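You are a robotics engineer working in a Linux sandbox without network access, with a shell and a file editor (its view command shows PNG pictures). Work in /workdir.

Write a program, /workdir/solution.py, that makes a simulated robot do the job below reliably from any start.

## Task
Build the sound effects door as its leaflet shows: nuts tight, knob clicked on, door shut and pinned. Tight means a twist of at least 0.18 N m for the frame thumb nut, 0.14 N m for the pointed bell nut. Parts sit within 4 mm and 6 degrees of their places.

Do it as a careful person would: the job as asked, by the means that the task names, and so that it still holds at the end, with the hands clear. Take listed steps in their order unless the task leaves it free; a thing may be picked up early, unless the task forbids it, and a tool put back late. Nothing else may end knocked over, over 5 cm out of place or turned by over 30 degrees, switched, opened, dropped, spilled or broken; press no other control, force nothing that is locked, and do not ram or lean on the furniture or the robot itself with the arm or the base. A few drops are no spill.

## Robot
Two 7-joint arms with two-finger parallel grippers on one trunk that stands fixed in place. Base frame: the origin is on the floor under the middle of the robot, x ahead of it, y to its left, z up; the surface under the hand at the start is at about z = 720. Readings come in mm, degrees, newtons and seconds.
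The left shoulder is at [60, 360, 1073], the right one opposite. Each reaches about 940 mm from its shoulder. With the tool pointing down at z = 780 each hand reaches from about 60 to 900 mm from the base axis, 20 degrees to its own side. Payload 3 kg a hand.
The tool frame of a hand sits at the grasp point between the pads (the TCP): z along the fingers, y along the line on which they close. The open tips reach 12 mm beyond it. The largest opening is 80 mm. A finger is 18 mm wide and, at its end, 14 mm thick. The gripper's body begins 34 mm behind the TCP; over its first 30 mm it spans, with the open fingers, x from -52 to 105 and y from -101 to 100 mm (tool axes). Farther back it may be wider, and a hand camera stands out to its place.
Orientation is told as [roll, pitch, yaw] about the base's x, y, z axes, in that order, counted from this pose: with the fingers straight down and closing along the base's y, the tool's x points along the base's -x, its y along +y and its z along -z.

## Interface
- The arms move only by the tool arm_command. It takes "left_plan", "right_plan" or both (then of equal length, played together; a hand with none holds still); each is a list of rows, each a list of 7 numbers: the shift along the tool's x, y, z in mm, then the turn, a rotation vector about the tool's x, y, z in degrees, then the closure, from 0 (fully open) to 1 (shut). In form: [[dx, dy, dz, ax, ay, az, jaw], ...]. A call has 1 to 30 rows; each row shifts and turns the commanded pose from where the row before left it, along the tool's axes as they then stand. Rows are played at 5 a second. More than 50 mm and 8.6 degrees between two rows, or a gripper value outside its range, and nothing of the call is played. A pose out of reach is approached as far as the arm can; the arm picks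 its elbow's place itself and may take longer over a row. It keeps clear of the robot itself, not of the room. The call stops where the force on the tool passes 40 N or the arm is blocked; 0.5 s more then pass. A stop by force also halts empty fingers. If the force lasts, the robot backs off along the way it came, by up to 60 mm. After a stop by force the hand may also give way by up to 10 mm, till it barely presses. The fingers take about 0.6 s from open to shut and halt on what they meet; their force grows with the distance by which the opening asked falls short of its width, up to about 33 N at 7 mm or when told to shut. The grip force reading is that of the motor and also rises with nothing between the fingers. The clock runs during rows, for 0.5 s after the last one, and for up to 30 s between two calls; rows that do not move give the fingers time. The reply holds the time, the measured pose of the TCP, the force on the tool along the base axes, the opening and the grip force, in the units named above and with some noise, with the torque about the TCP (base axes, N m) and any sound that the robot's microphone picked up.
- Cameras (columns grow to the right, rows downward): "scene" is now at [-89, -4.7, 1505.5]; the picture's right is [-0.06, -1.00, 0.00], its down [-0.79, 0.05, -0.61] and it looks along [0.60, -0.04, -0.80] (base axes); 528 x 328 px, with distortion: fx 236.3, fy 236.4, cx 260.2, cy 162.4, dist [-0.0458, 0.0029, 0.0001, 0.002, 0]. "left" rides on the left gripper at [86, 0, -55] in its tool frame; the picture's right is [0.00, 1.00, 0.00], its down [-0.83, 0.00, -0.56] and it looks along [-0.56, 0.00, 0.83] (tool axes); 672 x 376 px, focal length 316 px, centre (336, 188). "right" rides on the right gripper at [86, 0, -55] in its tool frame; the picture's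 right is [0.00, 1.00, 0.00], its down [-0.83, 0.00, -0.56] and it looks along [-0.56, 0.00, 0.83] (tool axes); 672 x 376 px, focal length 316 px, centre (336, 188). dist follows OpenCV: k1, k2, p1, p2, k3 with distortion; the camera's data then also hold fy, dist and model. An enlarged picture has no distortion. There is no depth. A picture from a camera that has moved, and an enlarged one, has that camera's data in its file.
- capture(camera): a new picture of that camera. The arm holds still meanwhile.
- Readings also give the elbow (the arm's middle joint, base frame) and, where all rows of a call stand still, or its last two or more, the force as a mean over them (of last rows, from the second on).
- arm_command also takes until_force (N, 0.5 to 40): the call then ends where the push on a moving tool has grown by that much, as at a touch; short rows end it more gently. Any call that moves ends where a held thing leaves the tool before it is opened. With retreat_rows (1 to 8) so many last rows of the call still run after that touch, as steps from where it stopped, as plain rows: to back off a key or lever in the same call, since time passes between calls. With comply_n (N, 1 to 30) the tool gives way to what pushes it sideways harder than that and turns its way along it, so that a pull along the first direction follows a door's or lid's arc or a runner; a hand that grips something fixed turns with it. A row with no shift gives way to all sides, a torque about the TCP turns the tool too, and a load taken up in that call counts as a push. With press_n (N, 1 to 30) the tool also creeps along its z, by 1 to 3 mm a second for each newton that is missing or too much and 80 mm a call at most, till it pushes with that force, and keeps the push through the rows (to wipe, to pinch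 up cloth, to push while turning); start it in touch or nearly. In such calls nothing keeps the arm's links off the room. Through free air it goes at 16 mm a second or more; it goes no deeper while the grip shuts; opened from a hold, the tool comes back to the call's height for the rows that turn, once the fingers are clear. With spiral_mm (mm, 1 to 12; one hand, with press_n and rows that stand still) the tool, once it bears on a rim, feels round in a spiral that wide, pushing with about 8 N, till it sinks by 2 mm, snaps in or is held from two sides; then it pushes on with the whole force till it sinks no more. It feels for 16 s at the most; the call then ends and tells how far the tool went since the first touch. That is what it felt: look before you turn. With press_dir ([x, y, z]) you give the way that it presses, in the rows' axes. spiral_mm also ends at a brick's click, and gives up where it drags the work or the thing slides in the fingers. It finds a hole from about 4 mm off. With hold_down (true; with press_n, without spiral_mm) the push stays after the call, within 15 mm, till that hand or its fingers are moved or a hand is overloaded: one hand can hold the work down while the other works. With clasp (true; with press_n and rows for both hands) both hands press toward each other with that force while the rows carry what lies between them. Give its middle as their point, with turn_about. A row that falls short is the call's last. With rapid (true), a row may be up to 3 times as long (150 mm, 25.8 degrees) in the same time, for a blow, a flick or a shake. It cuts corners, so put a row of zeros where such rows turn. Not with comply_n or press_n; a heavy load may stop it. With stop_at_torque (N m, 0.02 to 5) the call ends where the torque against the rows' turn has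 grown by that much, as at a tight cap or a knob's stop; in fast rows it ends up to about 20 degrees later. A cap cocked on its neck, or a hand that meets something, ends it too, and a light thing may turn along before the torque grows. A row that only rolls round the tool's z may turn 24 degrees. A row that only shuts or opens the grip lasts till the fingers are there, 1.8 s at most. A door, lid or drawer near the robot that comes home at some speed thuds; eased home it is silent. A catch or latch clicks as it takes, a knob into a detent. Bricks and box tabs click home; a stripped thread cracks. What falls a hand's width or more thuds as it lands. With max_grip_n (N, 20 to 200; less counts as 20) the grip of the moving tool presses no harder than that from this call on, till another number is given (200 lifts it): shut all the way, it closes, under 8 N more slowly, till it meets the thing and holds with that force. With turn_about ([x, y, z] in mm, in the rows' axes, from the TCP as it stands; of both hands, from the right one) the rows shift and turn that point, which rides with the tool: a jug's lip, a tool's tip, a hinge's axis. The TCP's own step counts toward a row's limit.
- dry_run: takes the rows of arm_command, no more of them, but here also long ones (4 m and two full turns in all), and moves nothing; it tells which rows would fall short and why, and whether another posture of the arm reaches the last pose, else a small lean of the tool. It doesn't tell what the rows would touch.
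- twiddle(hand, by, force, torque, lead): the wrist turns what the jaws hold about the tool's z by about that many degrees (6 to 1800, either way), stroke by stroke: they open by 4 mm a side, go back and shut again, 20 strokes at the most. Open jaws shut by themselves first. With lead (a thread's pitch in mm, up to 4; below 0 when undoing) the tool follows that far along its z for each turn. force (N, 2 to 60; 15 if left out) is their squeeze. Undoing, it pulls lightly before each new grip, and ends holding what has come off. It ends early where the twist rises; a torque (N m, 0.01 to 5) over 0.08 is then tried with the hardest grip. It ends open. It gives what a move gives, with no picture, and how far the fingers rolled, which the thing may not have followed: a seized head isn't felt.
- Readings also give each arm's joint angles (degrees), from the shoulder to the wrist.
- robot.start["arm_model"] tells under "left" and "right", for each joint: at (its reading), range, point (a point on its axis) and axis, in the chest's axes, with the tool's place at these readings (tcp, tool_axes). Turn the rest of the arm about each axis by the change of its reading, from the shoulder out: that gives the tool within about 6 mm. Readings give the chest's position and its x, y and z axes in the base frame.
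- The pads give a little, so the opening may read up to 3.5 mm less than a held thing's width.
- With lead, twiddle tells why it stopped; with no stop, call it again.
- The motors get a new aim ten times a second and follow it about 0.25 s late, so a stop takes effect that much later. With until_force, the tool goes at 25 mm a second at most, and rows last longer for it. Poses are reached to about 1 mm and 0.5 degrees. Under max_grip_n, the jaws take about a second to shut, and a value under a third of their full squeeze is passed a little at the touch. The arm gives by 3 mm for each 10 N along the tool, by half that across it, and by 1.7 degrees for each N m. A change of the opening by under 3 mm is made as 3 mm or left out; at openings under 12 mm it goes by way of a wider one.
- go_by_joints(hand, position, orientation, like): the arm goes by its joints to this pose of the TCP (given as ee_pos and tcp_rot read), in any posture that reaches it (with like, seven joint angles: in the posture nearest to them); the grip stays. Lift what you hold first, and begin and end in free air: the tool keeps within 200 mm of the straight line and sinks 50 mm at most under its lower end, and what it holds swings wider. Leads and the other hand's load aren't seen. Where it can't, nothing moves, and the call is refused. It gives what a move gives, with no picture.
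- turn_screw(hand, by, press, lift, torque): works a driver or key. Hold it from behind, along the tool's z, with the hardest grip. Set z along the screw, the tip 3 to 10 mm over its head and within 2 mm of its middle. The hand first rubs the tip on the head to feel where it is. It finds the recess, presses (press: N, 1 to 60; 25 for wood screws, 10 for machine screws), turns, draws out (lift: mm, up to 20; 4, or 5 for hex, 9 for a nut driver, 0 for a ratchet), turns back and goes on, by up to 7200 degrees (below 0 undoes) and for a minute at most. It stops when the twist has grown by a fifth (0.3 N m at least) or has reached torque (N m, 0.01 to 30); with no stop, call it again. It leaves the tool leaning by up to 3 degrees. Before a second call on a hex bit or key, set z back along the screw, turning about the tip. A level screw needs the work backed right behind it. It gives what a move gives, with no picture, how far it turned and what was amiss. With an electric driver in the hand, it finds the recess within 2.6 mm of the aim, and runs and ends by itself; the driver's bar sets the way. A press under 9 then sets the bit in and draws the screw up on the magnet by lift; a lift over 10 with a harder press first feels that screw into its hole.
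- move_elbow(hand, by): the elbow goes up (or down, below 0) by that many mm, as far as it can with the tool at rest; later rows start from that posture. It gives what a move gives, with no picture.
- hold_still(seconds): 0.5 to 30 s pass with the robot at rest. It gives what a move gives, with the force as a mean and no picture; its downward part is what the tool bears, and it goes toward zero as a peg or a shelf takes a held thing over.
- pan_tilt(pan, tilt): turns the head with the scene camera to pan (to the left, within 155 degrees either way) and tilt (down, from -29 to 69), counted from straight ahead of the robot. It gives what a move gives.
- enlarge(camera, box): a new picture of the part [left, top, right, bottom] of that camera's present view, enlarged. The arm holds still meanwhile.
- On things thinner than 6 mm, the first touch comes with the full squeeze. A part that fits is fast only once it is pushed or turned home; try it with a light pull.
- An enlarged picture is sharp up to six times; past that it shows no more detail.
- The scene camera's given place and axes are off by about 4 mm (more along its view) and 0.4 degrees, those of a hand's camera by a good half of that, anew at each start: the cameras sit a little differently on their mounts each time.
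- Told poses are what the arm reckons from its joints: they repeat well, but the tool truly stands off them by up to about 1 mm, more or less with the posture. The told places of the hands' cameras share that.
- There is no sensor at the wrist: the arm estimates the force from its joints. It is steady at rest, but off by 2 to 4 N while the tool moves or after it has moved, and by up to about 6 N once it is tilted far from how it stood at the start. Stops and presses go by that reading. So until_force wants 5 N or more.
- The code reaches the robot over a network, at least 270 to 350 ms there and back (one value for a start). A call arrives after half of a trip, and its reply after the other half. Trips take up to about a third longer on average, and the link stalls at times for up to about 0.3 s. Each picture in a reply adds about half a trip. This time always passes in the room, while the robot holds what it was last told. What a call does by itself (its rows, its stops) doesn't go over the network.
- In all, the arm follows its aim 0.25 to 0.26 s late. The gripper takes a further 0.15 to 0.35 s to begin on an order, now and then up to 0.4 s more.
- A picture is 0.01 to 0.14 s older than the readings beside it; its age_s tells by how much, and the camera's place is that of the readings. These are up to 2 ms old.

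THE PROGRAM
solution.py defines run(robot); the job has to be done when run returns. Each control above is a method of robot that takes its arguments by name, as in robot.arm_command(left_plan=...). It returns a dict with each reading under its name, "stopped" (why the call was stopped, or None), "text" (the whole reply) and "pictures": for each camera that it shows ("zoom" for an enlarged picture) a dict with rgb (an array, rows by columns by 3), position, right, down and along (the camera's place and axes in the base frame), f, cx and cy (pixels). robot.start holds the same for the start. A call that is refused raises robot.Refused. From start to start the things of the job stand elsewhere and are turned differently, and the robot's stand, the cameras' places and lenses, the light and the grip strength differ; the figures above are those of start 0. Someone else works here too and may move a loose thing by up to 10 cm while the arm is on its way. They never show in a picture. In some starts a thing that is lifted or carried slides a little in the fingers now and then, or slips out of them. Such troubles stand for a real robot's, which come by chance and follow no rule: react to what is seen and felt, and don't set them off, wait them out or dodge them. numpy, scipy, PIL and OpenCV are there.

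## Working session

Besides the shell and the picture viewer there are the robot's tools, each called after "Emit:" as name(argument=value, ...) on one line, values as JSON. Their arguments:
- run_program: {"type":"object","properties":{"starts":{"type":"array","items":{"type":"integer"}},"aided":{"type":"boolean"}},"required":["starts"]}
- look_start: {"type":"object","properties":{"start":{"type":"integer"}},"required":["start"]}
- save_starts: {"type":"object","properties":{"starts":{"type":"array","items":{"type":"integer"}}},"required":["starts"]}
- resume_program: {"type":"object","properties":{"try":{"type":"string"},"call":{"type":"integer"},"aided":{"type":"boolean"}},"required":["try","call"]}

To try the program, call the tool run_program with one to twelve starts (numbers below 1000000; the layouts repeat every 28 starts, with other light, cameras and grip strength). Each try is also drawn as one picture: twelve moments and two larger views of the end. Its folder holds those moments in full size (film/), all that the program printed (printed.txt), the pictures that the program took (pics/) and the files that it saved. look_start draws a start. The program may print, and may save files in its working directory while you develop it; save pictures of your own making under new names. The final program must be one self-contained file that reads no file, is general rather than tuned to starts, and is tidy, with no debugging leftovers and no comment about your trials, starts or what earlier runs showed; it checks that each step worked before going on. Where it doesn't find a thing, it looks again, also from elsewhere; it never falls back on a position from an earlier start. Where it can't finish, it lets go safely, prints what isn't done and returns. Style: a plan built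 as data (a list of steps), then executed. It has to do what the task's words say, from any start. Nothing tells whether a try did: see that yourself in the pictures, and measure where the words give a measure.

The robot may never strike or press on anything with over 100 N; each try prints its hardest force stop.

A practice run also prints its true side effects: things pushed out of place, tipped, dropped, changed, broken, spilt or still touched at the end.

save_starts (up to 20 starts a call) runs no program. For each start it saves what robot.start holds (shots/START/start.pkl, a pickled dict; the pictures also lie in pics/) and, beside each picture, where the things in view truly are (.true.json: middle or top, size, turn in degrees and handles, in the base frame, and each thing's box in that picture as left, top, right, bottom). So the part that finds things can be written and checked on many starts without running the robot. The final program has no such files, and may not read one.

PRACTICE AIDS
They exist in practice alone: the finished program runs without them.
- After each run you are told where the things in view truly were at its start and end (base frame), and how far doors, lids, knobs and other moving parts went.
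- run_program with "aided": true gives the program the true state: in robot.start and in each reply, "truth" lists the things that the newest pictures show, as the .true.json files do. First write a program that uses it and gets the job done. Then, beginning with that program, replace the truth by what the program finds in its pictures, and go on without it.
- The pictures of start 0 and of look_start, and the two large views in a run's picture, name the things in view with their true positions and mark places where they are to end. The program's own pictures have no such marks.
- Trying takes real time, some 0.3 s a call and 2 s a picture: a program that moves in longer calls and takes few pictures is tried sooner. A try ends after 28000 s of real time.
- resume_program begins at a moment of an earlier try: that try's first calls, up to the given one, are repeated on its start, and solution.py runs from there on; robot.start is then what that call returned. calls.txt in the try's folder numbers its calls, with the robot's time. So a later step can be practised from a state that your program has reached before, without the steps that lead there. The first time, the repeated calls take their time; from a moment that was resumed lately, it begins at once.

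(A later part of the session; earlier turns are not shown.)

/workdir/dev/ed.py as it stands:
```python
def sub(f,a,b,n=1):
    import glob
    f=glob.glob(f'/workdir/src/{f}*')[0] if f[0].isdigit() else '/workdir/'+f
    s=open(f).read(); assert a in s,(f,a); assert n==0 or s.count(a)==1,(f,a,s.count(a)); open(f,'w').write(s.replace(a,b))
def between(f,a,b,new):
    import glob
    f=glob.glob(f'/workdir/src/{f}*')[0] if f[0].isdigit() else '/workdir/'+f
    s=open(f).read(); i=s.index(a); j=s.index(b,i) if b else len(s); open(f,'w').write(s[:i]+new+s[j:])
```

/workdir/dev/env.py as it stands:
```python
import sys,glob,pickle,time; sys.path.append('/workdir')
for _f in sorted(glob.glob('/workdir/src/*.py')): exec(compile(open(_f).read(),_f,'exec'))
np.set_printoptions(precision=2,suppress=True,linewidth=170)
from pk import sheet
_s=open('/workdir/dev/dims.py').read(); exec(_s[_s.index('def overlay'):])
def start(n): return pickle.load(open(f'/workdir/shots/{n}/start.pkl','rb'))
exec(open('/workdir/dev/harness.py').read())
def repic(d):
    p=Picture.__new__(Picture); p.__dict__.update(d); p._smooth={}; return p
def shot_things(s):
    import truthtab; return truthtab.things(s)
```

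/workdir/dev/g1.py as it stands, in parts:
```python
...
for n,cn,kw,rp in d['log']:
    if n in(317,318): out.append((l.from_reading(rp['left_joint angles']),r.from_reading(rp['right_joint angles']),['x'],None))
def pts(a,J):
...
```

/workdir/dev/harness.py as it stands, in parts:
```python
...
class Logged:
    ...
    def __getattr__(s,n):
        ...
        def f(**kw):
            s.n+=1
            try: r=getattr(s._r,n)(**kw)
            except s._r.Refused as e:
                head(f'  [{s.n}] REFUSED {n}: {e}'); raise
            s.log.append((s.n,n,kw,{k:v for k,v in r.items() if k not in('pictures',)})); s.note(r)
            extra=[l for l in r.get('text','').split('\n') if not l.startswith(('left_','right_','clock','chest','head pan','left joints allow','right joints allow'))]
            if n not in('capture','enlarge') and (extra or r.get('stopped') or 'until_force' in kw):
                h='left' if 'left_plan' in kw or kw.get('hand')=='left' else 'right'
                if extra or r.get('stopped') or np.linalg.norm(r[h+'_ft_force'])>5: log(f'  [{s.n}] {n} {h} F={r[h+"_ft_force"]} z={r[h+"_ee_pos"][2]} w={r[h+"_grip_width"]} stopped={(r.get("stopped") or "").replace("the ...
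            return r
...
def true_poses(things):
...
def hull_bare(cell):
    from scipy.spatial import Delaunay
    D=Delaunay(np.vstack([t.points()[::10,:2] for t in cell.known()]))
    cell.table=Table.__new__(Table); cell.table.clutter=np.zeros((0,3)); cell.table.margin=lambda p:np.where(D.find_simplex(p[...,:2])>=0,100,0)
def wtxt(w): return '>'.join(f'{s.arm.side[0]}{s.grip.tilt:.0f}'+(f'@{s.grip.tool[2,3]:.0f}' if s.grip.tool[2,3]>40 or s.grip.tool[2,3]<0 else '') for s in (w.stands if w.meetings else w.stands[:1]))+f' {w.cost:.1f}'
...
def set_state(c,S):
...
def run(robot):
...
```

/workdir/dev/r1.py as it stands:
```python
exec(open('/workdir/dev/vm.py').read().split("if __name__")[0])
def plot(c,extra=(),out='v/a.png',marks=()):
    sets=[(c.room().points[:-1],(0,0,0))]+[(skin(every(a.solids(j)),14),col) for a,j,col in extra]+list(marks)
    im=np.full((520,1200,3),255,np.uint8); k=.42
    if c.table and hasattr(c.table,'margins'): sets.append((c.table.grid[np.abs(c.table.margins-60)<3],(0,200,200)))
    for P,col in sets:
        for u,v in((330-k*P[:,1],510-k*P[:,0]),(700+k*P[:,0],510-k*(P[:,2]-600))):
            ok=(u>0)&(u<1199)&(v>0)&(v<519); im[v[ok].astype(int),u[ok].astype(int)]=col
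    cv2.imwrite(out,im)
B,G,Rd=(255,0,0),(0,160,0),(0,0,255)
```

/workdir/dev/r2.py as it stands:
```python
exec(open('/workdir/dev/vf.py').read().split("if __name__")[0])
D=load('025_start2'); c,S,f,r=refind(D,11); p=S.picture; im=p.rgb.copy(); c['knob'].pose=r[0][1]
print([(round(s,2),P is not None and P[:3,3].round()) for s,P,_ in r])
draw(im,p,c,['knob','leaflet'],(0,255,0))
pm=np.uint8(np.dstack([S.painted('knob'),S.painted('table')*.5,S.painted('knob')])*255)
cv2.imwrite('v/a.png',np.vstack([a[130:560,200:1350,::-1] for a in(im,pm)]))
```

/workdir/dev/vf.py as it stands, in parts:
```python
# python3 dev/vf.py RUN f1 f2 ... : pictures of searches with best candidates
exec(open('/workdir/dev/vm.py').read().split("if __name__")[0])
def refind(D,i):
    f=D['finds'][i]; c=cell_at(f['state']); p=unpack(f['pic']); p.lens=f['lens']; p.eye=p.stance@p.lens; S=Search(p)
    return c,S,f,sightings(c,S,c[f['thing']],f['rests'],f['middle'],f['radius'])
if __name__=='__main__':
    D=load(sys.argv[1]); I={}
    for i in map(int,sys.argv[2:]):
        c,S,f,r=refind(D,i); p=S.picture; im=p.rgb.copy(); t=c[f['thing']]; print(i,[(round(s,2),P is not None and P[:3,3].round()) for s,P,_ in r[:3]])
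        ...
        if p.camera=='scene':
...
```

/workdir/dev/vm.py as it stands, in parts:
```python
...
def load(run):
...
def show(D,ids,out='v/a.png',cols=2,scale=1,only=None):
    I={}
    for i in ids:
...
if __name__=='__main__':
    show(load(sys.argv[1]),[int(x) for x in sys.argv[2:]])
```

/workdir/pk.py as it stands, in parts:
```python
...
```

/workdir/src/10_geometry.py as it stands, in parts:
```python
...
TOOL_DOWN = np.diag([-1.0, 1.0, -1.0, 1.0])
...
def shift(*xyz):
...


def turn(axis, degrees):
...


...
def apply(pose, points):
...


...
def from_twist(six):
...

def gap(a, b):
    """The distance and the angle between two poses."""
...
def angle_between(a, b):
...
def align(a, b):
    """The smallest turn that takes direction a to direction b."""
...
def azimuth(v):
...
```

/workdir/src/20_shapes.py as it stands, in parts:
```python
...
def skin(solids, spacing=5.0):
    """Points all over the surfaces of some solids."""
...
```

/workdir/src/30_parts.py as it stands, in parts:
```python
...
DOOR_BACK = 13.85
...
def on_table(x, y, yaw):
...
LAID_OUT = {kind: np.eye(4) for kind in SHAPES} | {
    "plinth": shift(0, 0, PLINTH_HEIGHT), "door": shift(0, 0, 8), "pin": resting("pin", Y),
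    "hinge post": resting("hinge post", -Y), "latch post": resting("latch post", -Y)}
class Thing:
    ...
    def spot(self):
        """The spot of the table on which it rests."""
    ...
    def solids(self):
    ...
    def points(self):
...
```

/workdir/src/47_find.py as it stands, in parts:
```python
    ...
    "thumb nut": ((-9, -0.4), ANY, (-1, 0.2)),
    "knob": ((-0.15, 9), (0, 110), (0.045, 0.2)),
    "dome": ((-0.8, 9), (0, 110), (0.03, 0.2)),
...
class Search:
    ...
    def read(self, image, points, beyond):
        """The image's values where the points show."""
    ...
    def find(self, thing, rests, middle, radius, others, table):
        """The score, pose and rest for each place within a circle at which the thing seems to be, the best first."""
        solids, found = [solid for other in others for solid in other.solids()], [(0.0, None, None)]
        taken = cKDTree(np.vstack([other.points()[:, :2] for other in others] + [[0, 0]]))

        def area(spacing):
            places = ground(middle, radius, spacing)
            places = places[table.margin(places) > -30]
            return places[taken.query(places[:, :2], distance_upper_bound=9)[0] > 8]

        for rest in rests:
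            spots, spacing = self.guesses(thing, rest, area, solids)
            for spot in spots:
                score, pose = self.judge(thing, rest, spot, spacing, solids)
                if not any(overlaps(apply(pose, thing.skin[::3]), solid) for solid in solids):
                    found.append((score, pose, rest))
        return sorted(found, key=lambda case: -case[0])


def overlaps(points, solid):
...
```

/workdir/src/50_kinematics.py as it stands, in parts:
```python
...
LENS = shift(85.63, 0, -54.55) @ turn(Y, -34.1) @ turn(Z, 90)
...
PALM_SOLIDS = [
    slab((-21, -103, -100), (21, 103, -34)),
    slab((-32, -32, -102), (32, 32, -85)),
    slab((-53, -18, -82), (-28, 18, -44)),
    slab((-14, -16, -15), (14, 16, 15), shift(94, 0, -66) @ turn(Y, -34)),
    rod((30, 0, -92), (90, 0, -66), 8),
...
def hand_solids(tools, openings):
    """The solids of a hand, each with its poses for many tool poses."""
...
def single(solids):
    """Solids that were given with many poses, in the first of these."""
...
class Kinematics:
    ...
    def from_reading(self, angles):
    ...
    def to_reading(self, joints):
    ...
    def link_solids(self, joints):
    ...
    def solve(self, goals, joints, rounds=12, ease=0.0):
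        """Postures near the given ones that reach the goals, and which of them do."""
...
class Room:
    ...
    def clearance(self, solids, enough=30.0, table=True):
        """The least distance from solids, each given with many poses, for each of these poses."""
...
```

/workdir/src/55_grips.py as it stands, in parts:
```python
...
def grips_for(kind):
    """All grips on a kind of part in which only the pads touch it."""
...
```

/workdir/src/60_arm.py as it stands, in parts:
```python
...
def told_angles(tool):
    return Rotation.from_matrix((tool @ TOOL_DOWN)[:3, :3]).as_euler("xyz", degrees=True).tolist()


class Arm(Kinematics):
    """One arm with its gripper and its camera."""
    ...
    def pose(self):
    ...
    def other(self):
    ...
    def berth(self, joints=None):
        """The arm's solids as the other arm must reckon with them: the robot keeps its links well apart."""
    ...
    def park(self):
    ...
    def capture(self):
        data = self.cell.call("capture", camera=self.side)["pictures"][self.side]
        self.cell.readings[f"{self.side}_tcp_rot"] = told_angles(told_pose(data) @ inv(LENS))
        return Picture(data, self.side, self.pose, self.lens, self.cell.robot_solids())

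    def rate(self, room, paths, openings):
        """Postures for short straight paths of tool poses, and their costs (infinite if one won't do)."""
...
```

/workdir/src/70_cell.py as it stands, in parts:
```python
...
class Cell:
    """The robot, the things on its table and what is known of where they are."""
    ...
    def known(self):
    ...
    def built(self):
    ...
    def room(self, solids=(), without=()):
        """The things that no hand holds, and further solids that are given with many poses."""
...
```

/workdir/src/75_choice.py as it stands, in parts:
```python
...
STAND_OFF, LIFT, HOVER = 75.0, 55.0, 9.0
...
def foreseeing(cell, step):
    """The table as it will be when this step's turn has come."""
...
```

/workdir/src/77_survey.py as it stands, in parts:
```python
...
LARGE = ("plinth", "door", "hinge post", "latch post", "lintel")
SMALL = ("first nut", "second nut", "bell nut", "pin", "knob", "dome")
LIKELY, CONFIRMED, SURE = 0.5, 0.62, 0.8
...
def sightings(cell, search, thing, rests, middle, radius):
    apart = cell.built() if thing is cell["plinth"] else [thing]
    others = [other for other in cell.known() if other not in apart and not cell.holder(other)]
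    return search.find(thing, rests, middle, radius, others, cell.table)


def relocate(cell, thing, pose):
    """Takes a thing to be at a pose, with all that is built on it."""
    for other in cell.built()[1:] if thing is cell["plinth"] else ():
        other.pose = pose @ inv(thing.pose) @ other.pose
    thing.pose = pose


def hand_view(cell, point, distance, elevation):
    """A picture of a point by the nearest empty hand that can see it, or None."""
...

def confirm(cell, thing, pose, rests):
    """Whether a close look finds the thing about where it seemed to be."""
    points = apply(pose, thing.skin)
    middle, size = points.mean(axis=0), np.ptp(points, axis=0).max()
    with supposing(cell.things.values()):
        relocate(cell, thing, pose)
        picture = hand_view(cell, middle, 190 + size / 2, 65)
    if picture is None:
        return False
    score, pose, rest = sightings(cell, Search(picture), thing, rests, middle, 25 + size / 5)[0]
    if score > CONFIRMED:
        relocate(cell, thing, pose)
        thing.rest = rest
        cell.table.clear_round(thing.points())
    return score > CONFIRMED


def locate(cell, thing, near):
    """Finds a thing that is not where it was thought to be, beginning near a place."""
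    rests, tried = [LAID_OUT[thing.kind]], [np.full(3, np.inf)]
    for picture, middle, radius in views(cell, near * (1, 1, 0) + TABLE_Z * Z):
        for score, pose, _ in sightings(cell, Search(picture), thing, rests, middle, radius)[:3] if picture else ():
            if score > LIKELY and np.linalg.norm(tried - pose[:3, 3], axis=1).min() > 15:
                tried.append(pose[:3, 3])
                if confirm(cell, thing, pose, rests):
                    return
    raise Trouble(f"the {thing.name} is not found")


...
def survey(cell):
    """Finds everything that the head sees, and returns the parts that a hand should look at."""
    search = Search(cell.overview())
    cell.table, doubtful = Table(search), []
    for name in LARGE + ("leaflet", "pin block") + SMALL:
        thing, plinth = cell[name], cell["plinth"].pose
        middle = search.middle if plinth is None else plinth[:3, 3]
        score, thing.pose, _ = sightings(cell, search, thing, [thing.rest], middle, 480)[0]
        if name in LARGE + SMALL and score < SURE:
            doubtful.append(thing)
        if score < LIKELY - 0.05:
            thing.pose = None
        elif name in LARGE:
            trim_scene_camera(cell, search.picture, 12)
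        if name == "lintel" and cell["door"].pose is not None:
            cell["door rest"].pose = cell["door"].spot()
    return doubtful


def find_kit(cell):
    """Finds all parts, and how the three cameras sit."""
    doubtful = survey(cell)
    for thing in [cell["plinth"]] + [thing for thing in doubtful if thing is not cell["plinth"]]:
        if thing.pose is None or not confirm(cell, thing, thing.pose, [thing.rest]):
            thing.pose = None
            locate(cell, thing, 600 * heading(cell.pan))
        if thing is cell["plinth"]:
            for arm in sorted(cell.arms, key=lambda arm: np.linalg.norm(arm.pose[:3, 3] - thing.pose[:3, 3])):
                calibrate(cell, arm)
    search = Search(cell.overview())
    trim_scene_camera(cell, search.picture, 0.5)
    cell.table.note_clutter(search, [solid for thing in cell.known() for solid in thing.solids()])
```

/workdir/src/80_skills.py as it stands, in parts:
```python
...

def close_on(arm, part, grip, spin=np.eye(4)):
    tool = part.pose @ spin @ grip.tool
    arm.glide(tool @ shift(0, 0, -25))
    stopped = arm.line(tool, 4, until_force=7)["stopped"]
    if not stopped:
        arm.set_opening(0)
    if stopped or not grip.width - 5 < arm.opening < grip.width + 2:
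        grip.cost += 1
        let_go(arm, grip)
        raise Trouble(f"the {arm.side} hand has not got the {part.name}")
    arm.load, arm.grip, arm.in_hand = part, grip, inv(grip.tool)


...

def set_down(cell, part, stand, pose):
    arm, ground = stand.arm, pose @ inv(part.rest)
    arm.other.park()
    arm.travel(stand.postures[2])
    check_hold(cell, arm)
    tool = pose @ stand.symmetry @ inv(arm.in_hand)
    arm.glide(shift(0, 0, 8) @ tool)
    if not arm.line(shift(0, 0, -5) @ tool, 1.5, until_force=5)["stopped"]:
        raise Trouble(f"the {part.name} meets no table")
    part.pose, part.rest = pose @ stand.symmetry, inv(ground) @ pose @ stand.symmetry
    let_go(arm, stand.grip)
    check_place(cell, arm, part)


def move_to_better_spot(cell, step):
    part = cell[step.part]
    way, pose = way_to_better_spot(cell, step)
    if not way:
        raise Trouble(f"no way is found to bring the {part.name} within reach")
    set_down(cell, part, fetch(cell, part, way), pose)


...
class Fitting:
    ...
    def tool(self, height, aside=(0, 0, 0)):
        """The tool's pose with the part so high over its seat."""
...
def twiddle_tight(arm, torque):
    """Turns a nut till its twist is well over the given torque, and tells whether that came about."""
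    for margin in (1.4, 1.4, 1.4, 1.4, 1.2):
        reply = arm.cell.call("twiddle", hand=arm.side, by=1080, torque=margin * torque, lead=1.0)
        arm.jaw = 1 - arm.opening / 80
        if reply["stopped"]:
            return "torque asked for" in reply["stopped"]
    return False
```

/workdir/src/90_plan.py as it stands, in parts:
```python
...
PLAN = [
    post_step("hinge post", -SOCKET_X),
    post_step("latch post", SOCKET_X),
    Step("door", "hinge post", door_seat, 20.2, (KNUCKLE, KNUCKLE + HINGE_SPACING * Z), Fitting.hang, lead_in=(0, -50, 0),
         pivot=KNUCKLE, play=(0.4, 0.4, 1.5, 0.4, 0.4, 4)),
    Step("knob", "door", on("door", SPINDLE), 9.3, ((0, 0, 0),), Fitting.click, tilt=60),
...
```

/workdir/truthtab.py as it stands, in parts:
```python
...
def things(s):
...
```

View /workdir/v/a.png

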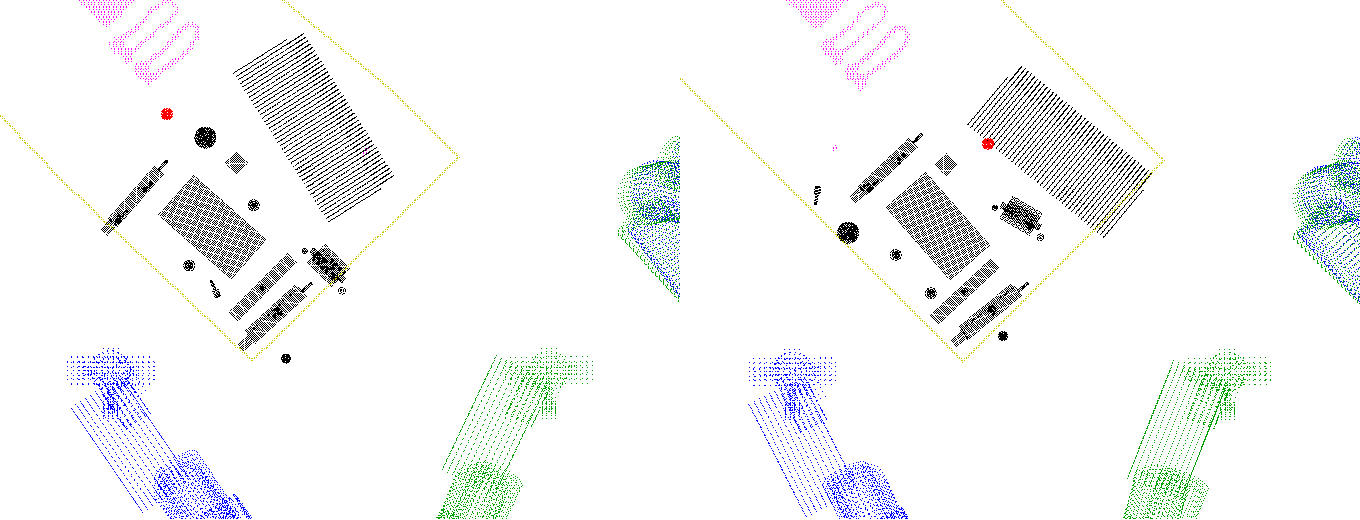

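```bash
cd /workdir && python3 - <<'E'
vm=open('dev/vm.py').read().split("if __name__")[0].split('\n',1)[1]
r1=open('dev/r1.py').read().split('\n',1)[1]
vf=open('dev/vf.py').read(); ref=vf[vf.index('def refind'):vf.index("if __name__=='__main__'")]
open('dev/lib.py','w').write(vm+r1+ref)
L="exec(open('/workdir/dev/lib.py').read())\n"
open('dev/vm.py','w').write(L+"show(load(sys.argv[1]),[int(x) for x in sys.argv[2:]])\n")
open('dev/vf.py','w').write(L+vf[vf.index("if __name__=='__main__'"):])
s=open('dev/r2.py').read().split('\n',1)[1]; open('dev/r2.py','w').write(L+s)
E
rm v/a.png; python3 dev/r2.py
```

```text
[(np.float64(0.86), array([876.,  50., 720.])), (np.float64(0.84), array([876.,  50., 720.])), (np.float64(0.66), array([ 654., -223.,  720.])), (np.float64(0.64), array([ 658., -218.,  720.])), (np.float64(0.62), array([879.,  53., 720.])), (np.float64(0.61), array([ 655., -223.,  720.])), (np.float64(0.53), array([ 682., -249.,  720.])), (0.0, False)]
```

View /workdir/v/a.png

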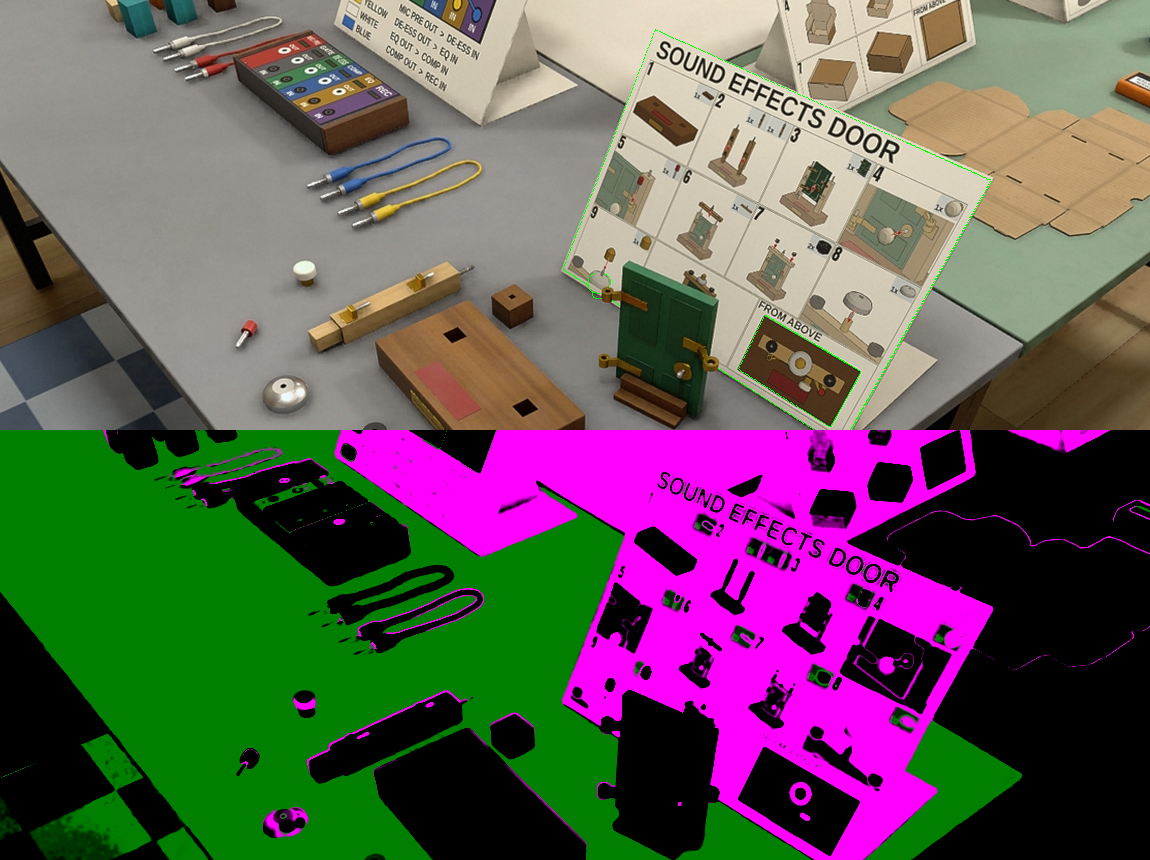

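```bash
cd /workdir && python3 - <<'E'
exec(open('/workdir/dev/ed.py').read())
sub('47','"knob": ((-0.15, 9), (0, 110), (0.045, 0.2)),','"knob": ((-0.15, 9), (0, 110), (0.045, 0.32)),')
sub('47','''                if not any(overlaps(apply(pose, thing.skin[::3]), solid) for solid in solids):
                    found.append((score, pose, rest))
''','''                points = apply(pose, thing.skin[::3])
                if not any(overlaps(points, solid) for solid in solids):
                    found.append((score * (0.75 if printed.query(points[:, :2])[0].min() < 12 else 1), pose, rest))
''')
sub('47','''        taken = cKDTree(np.vstack([other.points()[:, :2] for other in others] + [[0, 0]]))
''','''        taken, printed = (cKDTree(np.vstack([other.points()[:, :2] for other in some] + [[0, 0]]))
                          for some in (others, [other for other in others if other.kind == "leaflet"]))
''')
sub('47','''        """The score, pose and rest for each place within a circle at which the thing seems to be, the best first."""
''','''        """The score, pose and rest for each place within a circle at which the thing seems to be, the best first.

        What lies right against the leaflet counts for less: it may be one of the leaflet's drawings.
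        """
''')
sub('77','''    apart = cell.built() if thing is cell["plinth"] else [thing]
''','''    apart = {"plinth": cell.built(), "door": [thing, cell["door rest"]]}.get(thing.kind, [thing])
''')
sub('77','''    thing.pose = pose


def hand_view''','''    thing.pose, thing.rest = pose, rest
    if thing.kind == "door" and rest is LAID_OUT["door"]:
        cell["door rest"].pose = thing.spot()


def hand_view''')
sub('77','def relocate(cell, thing, pose):','def relocate(cell, thing, pose, rest):')
sub('77','with all that is built on it."""','with all that is built on it or that it stands in."""')
sub('77','''def confirm(cell, thing, pose, rests):''','''def confirm(cell, thing, pose, rest, rests):''')
sub('77','''        relocate(cell, thing, pose)
        picture''','''        relocate(cell, thing, pose, rest)
        picture''')
sub('77','''        relocate(cell, thing, pose)
        thing.rest = rest
''','''        relocate(cell, thing, pose, rest)
''')
sub('77','for score, pose, _ in sightings(cell, Search','for score, pose, rest in sightings(cell, Search')
sub('77','if confirm(cell, thing, pose, rests):','if confirm(cell, thing, pose, rest, rests):')
sub('77','confirm(cell, thing, thing.pose, [thing.rest])','confirm(cell, thing, thing.pose, thing.rest, [thing.rest])')
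sub('77','''        if name in LARGE + SMALL and score < SURE:
''','''        if name in SMALL or name in LARGE and score < SURE:
''')
E
cat > dev/fake.py <<'E'
# python3 dev/fake.py 0 1 2 : kinematic dry run with perfect sight
exec(open('/workdir/dev/lib.py').read())
import inspect as _insp, os
def callers(): 
    f=sys._getframe(); out={}
    while f: out.setdefault(f.f_code.co_name,f.f_locals); f=f.f_back
    return out
class Kin:
    class Refused(Exception): pass
    def __init__(s,n):
        s.start=start(n); s.n=0; s.clock=0; s.R={k:v for k,v in s.start.items() if k not in('pictures','truth')}; s.notes=[]
    def put(s,a,j):
        T=a.tool(j); s.R[a.side+'_ee_pos']=T[:3,3]; s.R[a.side+'_tcp_rot']=told_angles(T); s.R[a.side+'_joint angles']=a.to_reading(j)
    def reply(s,**k): s.n+=1; return {**s.R,'stopped':None,**k}
    def arm_command(s,**kw):
        C=callers(); out={}
        for a in s.cell.arms:
            rows=kw.get(a.side+'_plan')
            if not rows: continue
            T,j=a.pose,a.joints; js=[]
            for r in rows:
                T=T@from_twist(np.array(r[:6])); j2,ok=a.solve(T[None],j[None],10,0.03)
                if not ok[0]: j2,ok=a.solve(T[None],j2,40,0)
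                j=j2[0]; js.append(j)
            if gap(a.tool(j),T)[0]>3: out['stopped']='out of reach %.0f'%gap(a.tool(j),T)[0]
            if 'travel' in C:
                cl=s.cell.room(a.other.solids(a.other.joints)).clearance(a.link_solids(np.array(js)),30).min()
                if cl<8: s.notes.append(f'links {cl:.0f}')
            s.put(a,j); s.R[a.side+'_ee_pos']=T[:3,3]; s.R[a.side+'_tcp_rot']=told_angles(T); jaw=rows[-1][6]
            s.R[a.side+'_grip_width']=80*(1-jaw) if jaw<1 else C['close_on']['grip'].width-1 if 'close_on' in C else a.opening if a.load else 0
        if 'set_down' in C and 'until_force' in kw: out['stopped']='touch'
        if 'nudge' in C: out['heard']='snap'
        return s.reply(**out)
    def go_by_joints(s,hand,like,**k):
        a=[a for a in s.cell.arms if a.side==hand][0]; s.put(a,a.from_reading(like)); return s.reply()
    def twiddle(s,hand,**k):
        s.R[hand+'_grip_width']=34; return s.reply(stopped='torque asked for')
Arm.capture=lambda a:None
Cell.enlarge=lambda *a:[]
Cell.measure=lambda *a,**k:[]
Cell.overview=lambda c,*a:c.park()
def inspect(c,st,p): c[st.part].pose=st.seat(c)
STORED={}
for d in sorted(glob.glob('/workdir/runs/*/dev.pkl')):
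    if int(d.split('/')[-2][:3])>=25: STORED[int(d.split('start')[1].split('/')[0])%28]=d
def find_kit(c):
    c.robot.cell=c; n=c.robot.layout; hull=True
    for name,T in true_poses(shot_things(n)).items(): c[name].pose=T
    f=f'/workdir/dev/tables/{n}.pkl'
    if os.path.exists(f):
        S=pickle.load(open(f,'rb')); keep={k:t.pose for k,t in c.things.items()}; set_state(c,{**S,'arms':[(0.,LENS,None,None,None)]*2})
        for k,t in c.things.items():
            t.rest=LAID_OUT[t.kind]; t.fitted_by=None
            if keep[k] is not None: t.pose=keep[k]
    else: hull_bare(c)
    if JIT:
        rng=np.random.default_rng(JIT+n)
        for t in c.known():
            if t.name not in('door','door rest'): t.pose=on_table(*(t.spot()[:2,3]+rng.normal(0,1.5,2)),azimuth(t.spot()[:3,0])+rng.normal(0,.5))@t.rest
    c.park()
JIT=int(os.environ.get('JIT',0))
_fetch=fetch
def fetch(c,part,way): c.robot.notes.append(('' if 'move_to_better_spot' not in callers() else 'MOVE ')+f'{part.name[:5]} {wtxt(way)}'); return _fetch(c,part,way)
def dry(n):
    r=Kin(n); r.layout=n; t=time.process_time(); g=globals(); g['print']=lambda *a:r.notes.append('!! '+' '.join(map(str,a))) if 'is built' not in a[0] else 0
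    try: run(r)
    except Exception: r.notes.append(traceback.format_exc(-3))
    del g['print']; print(n,' | '.join(x for x in r.notes if os.environ.get('ALL') or x[:2] in('!!','Tr','MO') or '>' in x or x.startswith('links')),'%.0fs'%(time.process_time()-t),flush=True); return r
if __name__=='__main__':
    for n in map(int,sys.argv[1:]): dry(n)
E
cat > dev/tables.py <<'E'
import glob,pickle,os
os.makedirs('/workdir/dev/tables',exist_ok=True)
for d in sorted(glob.glob('/workdir/runs/*/dev.pkl')):
    if int(d.split('/')[-2][:3])<25: continue
    n=int(d.split('start')[1].split('/')[0])%28; f=f'/workdir/dev/tables/{n}.pkl'
    if os.path.exists(f): continue
    S=pickle.load(open(d,'rb'))['states'].get('bring hinge post')
    if S: pickle.dump(S,open(f,'wb'))
print(sorted(int(f[:-4]) for f in os.listdir('/workdir/dev/tables')))
E
python3 dev/tables.py; export OMP_NUM_THREADS=1; (ALL=1 python3 dev/fake.py 0 1 | cut -c1-700 & ALL=1 python3 dev/fake.py 3 4| cut -c1-700; wait)
```

```text
[0, 1, 2, 3, 4, 5, 6]
Traceback (most recent call last):
  File "/workdir/dev/fake.py", line 48, in find_kit
    for name,T in true_poses(shot_things(n)).items(): c[name].p
3  0s
Traceback (most recent call last):
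  File "/workdir/dev/fake.py", line 48, in find_kit
    for name,T in true_poses(shot_things(n)).items(): c[name].p
Traceback (most recent call last):
  File "/workdir/dev/fake.py", line 48, in find_kit
    for name,T in true_poses(shot_things(n)).items(): c[name].p
4  0s
Traceback (most recent call last):
  File "/workdir/dev/fake.py", line 48, in find_kit
    for name,T in true_poses(shot_things(n)).items(): c[name].p
0  0s
Traceback (most recent call last):
  File "/workdir/dev/fake.py", line 48, in find_kit
    for name,T in true_poses(shot_things(n)).items(): c[name].p
Traceback (most recent call last):
  File "/workdir/dev/fake.py", line 48, in find_kit
    for name,T in true_poses(shot_things(n)).items(): c[name].p
1  0s
```

```bash
cd /workdir && cat truthtab.py | head -20; python3 dev/fake.py 3 2>&1 | tail -5 | cut -c1-200
```

```text
import json,glob
import numpy as np
def things(s):
    T={}
    for c in ['scene','left','right']:
        for t in json.load(open(f'/workdir/shots/{s}/pics/000_{c}.true.json'))['things']:
            T[(t['name'],tuple(t['centre']))]=t
    return list(T.values())
if __name__=='__main__':
  names=['door plinth','hinge post','latch post','lintel','small door','slotted door rest','door leaflet','pin block']
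  print('   '+' '.join(f'{n[:17]:>17}' for n in names))
  for s in range(28):
    T=things(s)
    row=[]
    for n in names:
        t=[t for t in T if t['name']==n]
        row.append('%5d,%5d,%5d'%(t[0]['centre'][0],t[0]['centre'][1],t[0]['yaw']) if t else ' '*17)
    print('%2d'%s,' '.join(row))
  names=['bell dome','china door knob','frame thumb nut','pointed bell nut','locking pin']
  for s in range(28):
Traceback (most recent call last):
  File "/workdir/dev/fake.py", line 48, in find_kit
    for name,T in true_poses(shot_things(n)).items(): c[name].p
3  0s
```

```bash
cd /workdir && sed -i "s/r.notes.append(traceback.format_exc(-3))/r.notes.append(traceback.format_exc(-2)[-600:].join(('Tr ','')))/" dev/fake.py; python3 dev/fake.py 3 2>&1 | tail -8 | cut -c1-200; grep -n "^def start\|^def shot_things\|^def inspect\|^def fit\b\|^def load\|^def show\|^def draw\|^def overlay\|^def head\|^def log\|^def mark\|^def wrap\|^def pack" src/*.py dev/lib.py dev/env.py dev/harness.py
```

```text
Traceback (most recent call last):
  File "/workdir/dev/fake.py", line 48, in find_kit
    for name,T in true_poses(shot_things(n)).items(): c[name].p
3  0s
src/10_geometry.py:67:def heading(degrees):
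src/45_fit.py:87:def fit(views, items, blockers=(), reaches=(5, 2.5, 1.2, 0.8)):
src/95_run.py:16:def inspect(cell, step, pictures):
dev/lib.py:4:def load(run):
dev/lib.py:8:def draw(im,p,c,names,col):
dev/lib.py:17:def show(D,ids,out='v/a.png',cols=2,scale=1,only=None):
dev/env.py:6:def start(n): return pickle.load(open(f'/workdir/shots/{n}/start.pkl','rb'))
dev/env.py:10:def shot_things(s):
dev/harness.py:8:def log(*a): LOG.append(' '.join(map(str,a)))
dev/harness.py:9:def head(*a): log(*a); HEAD.append(' '.join(map(str,a)))
dev/harness.py:67:def pack(p):
dev/harness.py:73:def wrap(owner,name):
dev/harness.py:136:def mark(c,label):
```

```bash
cd /workdir && sed -i "s/    try: run(r)/    try: real_run(r)/" dev/fake.py; export OMP_NUM_THREADS=1; (ALL=1 python3 dev/fake.py 0 1 | cut -c1-700 & ALL=1 python3 dev/fake.py 3 4| cut -c1-700; wait)
```

```text
3 MOVE pin l90 0.2 | MOVE secon l20 0.6 | hinge l90@151 0.7 | latch r90@151 0.8 | door r15@149 0.2 | knob l0 0.6 | pin l40 0.7 | linte l0 0.8 | !! lintel: the right arm finds no clear way | linte l0 0.4 | first l0 0.4 | secon r0 0.8 | dome l20 0.3 | bell  l0 0.6 34s
4 MOVE pin l90 1.8 | MOVE dome l0 1.1 | hinge l90@151 0.7 | latch r75@152 0.6 | door l15@149 0.2 | !! door: the right arm finds no clear way | door l15@149 0.1 | !! door: the right arm finds no clear way | door l15@149 0.1 | !! door: the right arm finds no clear way | door l15@149 0.1 | !! door: the right arm finds no clear way | door l15@149 0.1 | !! door: the right arm finds no clear way | door l15@149 0.1 | !! door: the right arm finds no clear way | !! Stopping: the door is given up. | !! Not done: door, knob, pin, lintel, first nut, second nut, dome, bell nut. 29s
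0 MOVE pin r115 0.4 | hinge l90@151 1.1 | latch l90@45>r45@153 1.3 | door r0@150 0.1 | knob r20 1.1 | !! knob: no hand can back the door | knob r20 0.6 | !! knob: no hand can back the door | knob r20 0.6 | !! knob: no hand can back the door | knob r20 0.6 | !! knob: no hand can back the door | knob r20 0.6 | !! knob: no hand can back the door | knob r20 0.6 | !! knob: no hand can back the door | !! Stopping: the knob is given up. | !! Not done: knob, pin, lintel, first nut, second nut, dome, bell nut. 30s
1 MOVE knob l45 3.5 | MOVE pin l90 1.7 | MOVE secon l0 0.2 | MOVE dome l20 0.8 | hinge l90@-17>r70@76>l45@153 2.6 | latch r90@45>l45@153 1.5 | door l0@150 0.2 | knob l55 1.0 | !! knob: no hand can back the door | knob l55 0.7 | !! knob: no hand can back the door | knob l55 0.7 | !! knob: no hand can back the door | knob l55 0.7 | !! knob: no hand can back the door | knob l55 0.7 | !! knob: no hand can back the door | knob l55 0.7 | !! knob: no hand can back the door | !! Stopping: the knob is given up. | !! Not done: knob, pin, lintel, first nut, second nut, dome, bell nut. 64s/workdir/dev/fake.py:29: UserWarning: Gimbal lock detected. Setting third angle to zero since it is not possible to uniquely determine all angles.
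  s.put(a,j); s.R[a.side+'_ee_pos']=T[:3,3]; s.R[a.side+'_tcp_rot']=told_angles(T); jaw=rows[-1][6]
/workdir/src/70_cell.py:26: UserWarning: Gimbal lock detected. Setting third angle to zero since it is not possible to uniquely determine all angles.
  reply = getattr(self.robot, control)(**arguments)
/workdir/src/60_arm.py:164: UserWarning: Gimbal lock detected. Setting third angle to zero since it is not possible to uniquely determine all angles.
  self.take_posture(goal)
/workdir/dev/fake.py:35: UserWarning: Gimbal lock detected. Setting third angle to zero since it is not possible to uniquely determine all angles.
  a=[a for a in s.cell.arms if a.side==hand][0]; s.put(a,a.from_reading(like)); return s.reply()
/workdir/dev/fake.py:29: UserWarning: Gimbal lock detected. Setting third angle to zero since it is not possible to uniquely determine all angles.
  s.put(a,j); s.R[a.side+'_ee_pos']=T[:3,3]; s.R[a.side+'_tcp_rot']=told_angles(T); jaw=rows[-1][6]
/workdir/src/70_cell.py:26: UserWarning: Gimbal lock detected. Setting third angle to zero since it is not possible to uniquely determine all angles.
  reply = getattr(self.robot, control)(**arguments)
/workdir/src/60_arm.py:164: UserWarning: Gimbal lock detected. Setting third angle to zero since it is not possible to uniquely determine all angles.
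  self.take_posture(goal)
/workdir/dev/fake.py:35: UserWarning: Gimbal lock detected. Setting third angle to zero since it is not possible to uniquely determine all angles.
  a=[a for a in s.cell.arms if a.side==hand][0]; s.put(a,a.from_reading(like)); return s.reply()
```

```bash
cd /workdir && python3 - <<'E'
exec(open('/workdir/dev/ed.py').read())
sub('60','''    return Rotation.from_matrix((tool @ TOOL_DOWN)[:3, :3]).as_euler("xyz", degrees=True).tolist()
''','''    """A tool's roll, pitch and yaw as the robot counts them."""
    yaw = azimuth(-tool[:, 0])
    rest = turn(Z, -yaw) @ tool @ TOOL_DOWN
    return [float(angle) for angle in (azimuth((rest[1, 1], -rest[1, 2])), azimuth((rest[0, 0], -rest[2, 0])), yaw)]
''')
E
cat > dev/r3.py <<'E'
__name__='x'; exec(open('/workdir/dev/fake.py').read())
def backs(cell,arm,point,push):
    tips = skin(single(hand_solids(np.eye(4)[None], 0))[len(PALM_SOLIDS):], 3.0)
    paths, costs = [], []
    for aside, down, roll in itertools.product(range(-60, 61, 15), range(0, 61, 15), range(0, 360, 30)):
        along = -apply(turn(Z, aside), push) * np.cos(np.radians(down)) - Z * np.sin(np.radians(down))
        turned = align(Z, along) @ turn(Z, roll)
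        depths = apply(turned, tips) @ push
        nearest = apply(turned, tips[depths < depths.min() + 0.5].mean(axis=0))
        if angle_between(along, -push) < 62:
            paths.append([shift(point + away * push - nearest) @ turned for away in (40, 10)])
            costs.append(angle_between(along, -push) / 150)
    postures, rated = arm.rate(cell.room(without=[cell['knob']]), np.array(paths), 0)
    o=np.argsort(rated+costs); o=o[np.isfinite(rated[o])]
    return postures[o],(rated+costs)[o]
for n in map(int,sys.argv[1:]):
    r=Kin(n); r.layout=n; c=Cell(r); find_kit(c); st=PLAN[3]; out=[]
    with foreseeing(c,st):
        seat=st.seat(c); push, behind = -seat[:3, 2], apply(seat, -DOOR_BACK * Z); part=c['knob']
        for backer in c.arms:
            P,K=backs(c,backer,behind,push); w=backer.other
            lead_in, home = seat @ shift(0, 0, st.depth + HOVER) @ shift(st.lead_in), seat
            grips=grips_for('knob'); cases=list(itertools.product(grips,part.symmetries))
            paths=np.array([[lead_in@s@g.tool,home@s@g.tool,home@s@g.tool@shift(0,0,-STAND_OFF)] for g,s in cases])
            post,cost=w.rate(c.room(without=[part]),paths,36); ok=np.isfinite(cost); best=np.inf
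            for p,k in list(zip(P,K))[:12]:
                if ok.any():
                    c2=w.rate(c.room(backer.berth(p),without=[part]),paths[ok],36)[1]; best=min(best,c2.min()+k)
            out.append(f'back {backer.side[0]} {len(P)} {K[0] if len(K) else 0:.1f} work {ok.sum()} {cost.min():.1f} both {best:.1f}')
    print(n,'%.0f'%azimuth(c['plinth'].pose[:3,0]),' | '.join(out),flush=True)
E
export OMP_NUM_THREADS=1; (python3 dev/r3.py $(seq 0 13) > /tmp/a & python3 dev/r3.py $(seq 14 27) >/tmp/b; wait; cat /tmp/a /tmp/b); grep -h -A3 "snap" runs/025_start3/log.txt | cut -c1-200
```

```text
0 -140 back l 0 0.0 work 17 0.3 both inf | back r 5 1.0 work 17 0.5 both 1.5
1 48 back l 37 0.5 work 0 inf both inf | back r 0 0.0 work 2 0.5 both inf
2 -139 back l 0 0.0 work 3 0.4 both inf | back r 8 1.0 work 21 0.4 both 1.4
3 -139 back l 3 1.0 work 8 0.4 both inf | back r 18 0.5 work 18 0.4 both 0.9
4 -135 back l 0 0.0 work 3 0.4 both inf | back r 8 1.2 work 19 0.4 both 1.6
5 -142 back l 4 1.2 work 6 0.4 both inf | back r 16 0.6 work 20 0.4 both 1.0
6 -124 back l 0 0.0 work 18 0.3 both inf | back r 8 0.9 work 14 0.5 both 1.4
7 -129 back l 0 0.0 work 16 0.3 both inf | back r 18 0.5 work 16 0.5 both 1.0
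8 -175 back l 0 0.0 work 17 0.2 both inf | back r 1 1.4 work 20 0.3 both 1.7
9 -132 back l 1 1.6 work 13 0.3 both inf | back r 20 0.5 work 16 0.5 both 0.9
10 -124 back l 0 0.0 work 17 0.3 both inf | back r 20 0.4 work 13 0.6 both 1.1
11 -132 back l 5 0.9 work 4 0.4 both inf | back r 13 0.7 work 18 0.4 both 1.1
12 -137 back l 0 0.0 work 11 0.3 both inf | back r 10 0.7 work 18 0.4 both 1.1
13 -156 back l 11 0.7 work 5 0.3 both inf | back r 24 0.6 work 21 0.4 both 0.9
14 -117 back l 0 0.0 work 17 0.3 both inf | back r 2 1.3 work 14 0.5 both 1.9
15 -135 back l 0 0.0 work 16 0.3 both inf | back r 0 0.0 work 17 0.4 both inf
16 38 back l 33 0.5 work 5 0.5 both 1.0 | back r 2 1.0 work 1 0.6 both inf
17 -131 back l 0 0.0 work 16 0.3 both inf | back r 25 0.5 work 17 0.5 both 1.0
18 -123 back l 0 0.0 work 16 0.3 both inf | back r 4 1.0 work 16 0.5 both 1.5
19 -130 back l 0 0.0 work 10 0.3 both inf | back r 15 0.7 work 17 0.4 both 1.1
20 -132 back l 0 0.0 work 17 0.3 both inf | back r 36 0.4 work 15 0.5 both 0.9
21 124 back l 11 0.6 work 0 inf both inf | back r 12 0.8 work 9 0.2 both 1.0
22 -128 back l 0 0.0 work 16 0.3 both inf | back r 23 0.6 work 17 0.5 both 1.0
23 -128 back l 0 0.0 work 16 0.3 both inf | back r 3 1.0 work 17 0.5 both 1.5
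24 -136 back l 12 0.7 work 5 0.4 both inf | back r 17 0.7 work 17 0.4 both 1.1
25 -128 back l 0 0.0 work 11 0.3 both inf | back r 2 1.2 work 16 0.4 both 1.7
26 -134 back l 0 0.0 work 17 0.3 both inf | back r 34 0.4 work 16 0.5 both 0.9
27 135 back l 23 0.5 work 0 inf both inf | back r 13 1.0 work 13 0.2 both 1.2
  [240] arm_command left F=[-17.4, 13.3, 4.9] z=820.4 w=25.5 stopped= heard: snap
  [248] m28 l4 knob 0.97 [0.1 0.2 1.3 -0.1 -0.1 -0.2] 
  seat error [0.1 -0.4 0.1 0.2 -0.3 90.4] [576.0, 155.0, 820.0] yaw -138.0 tilt 90
== fit pin call 250 t=492 cpu=74
```

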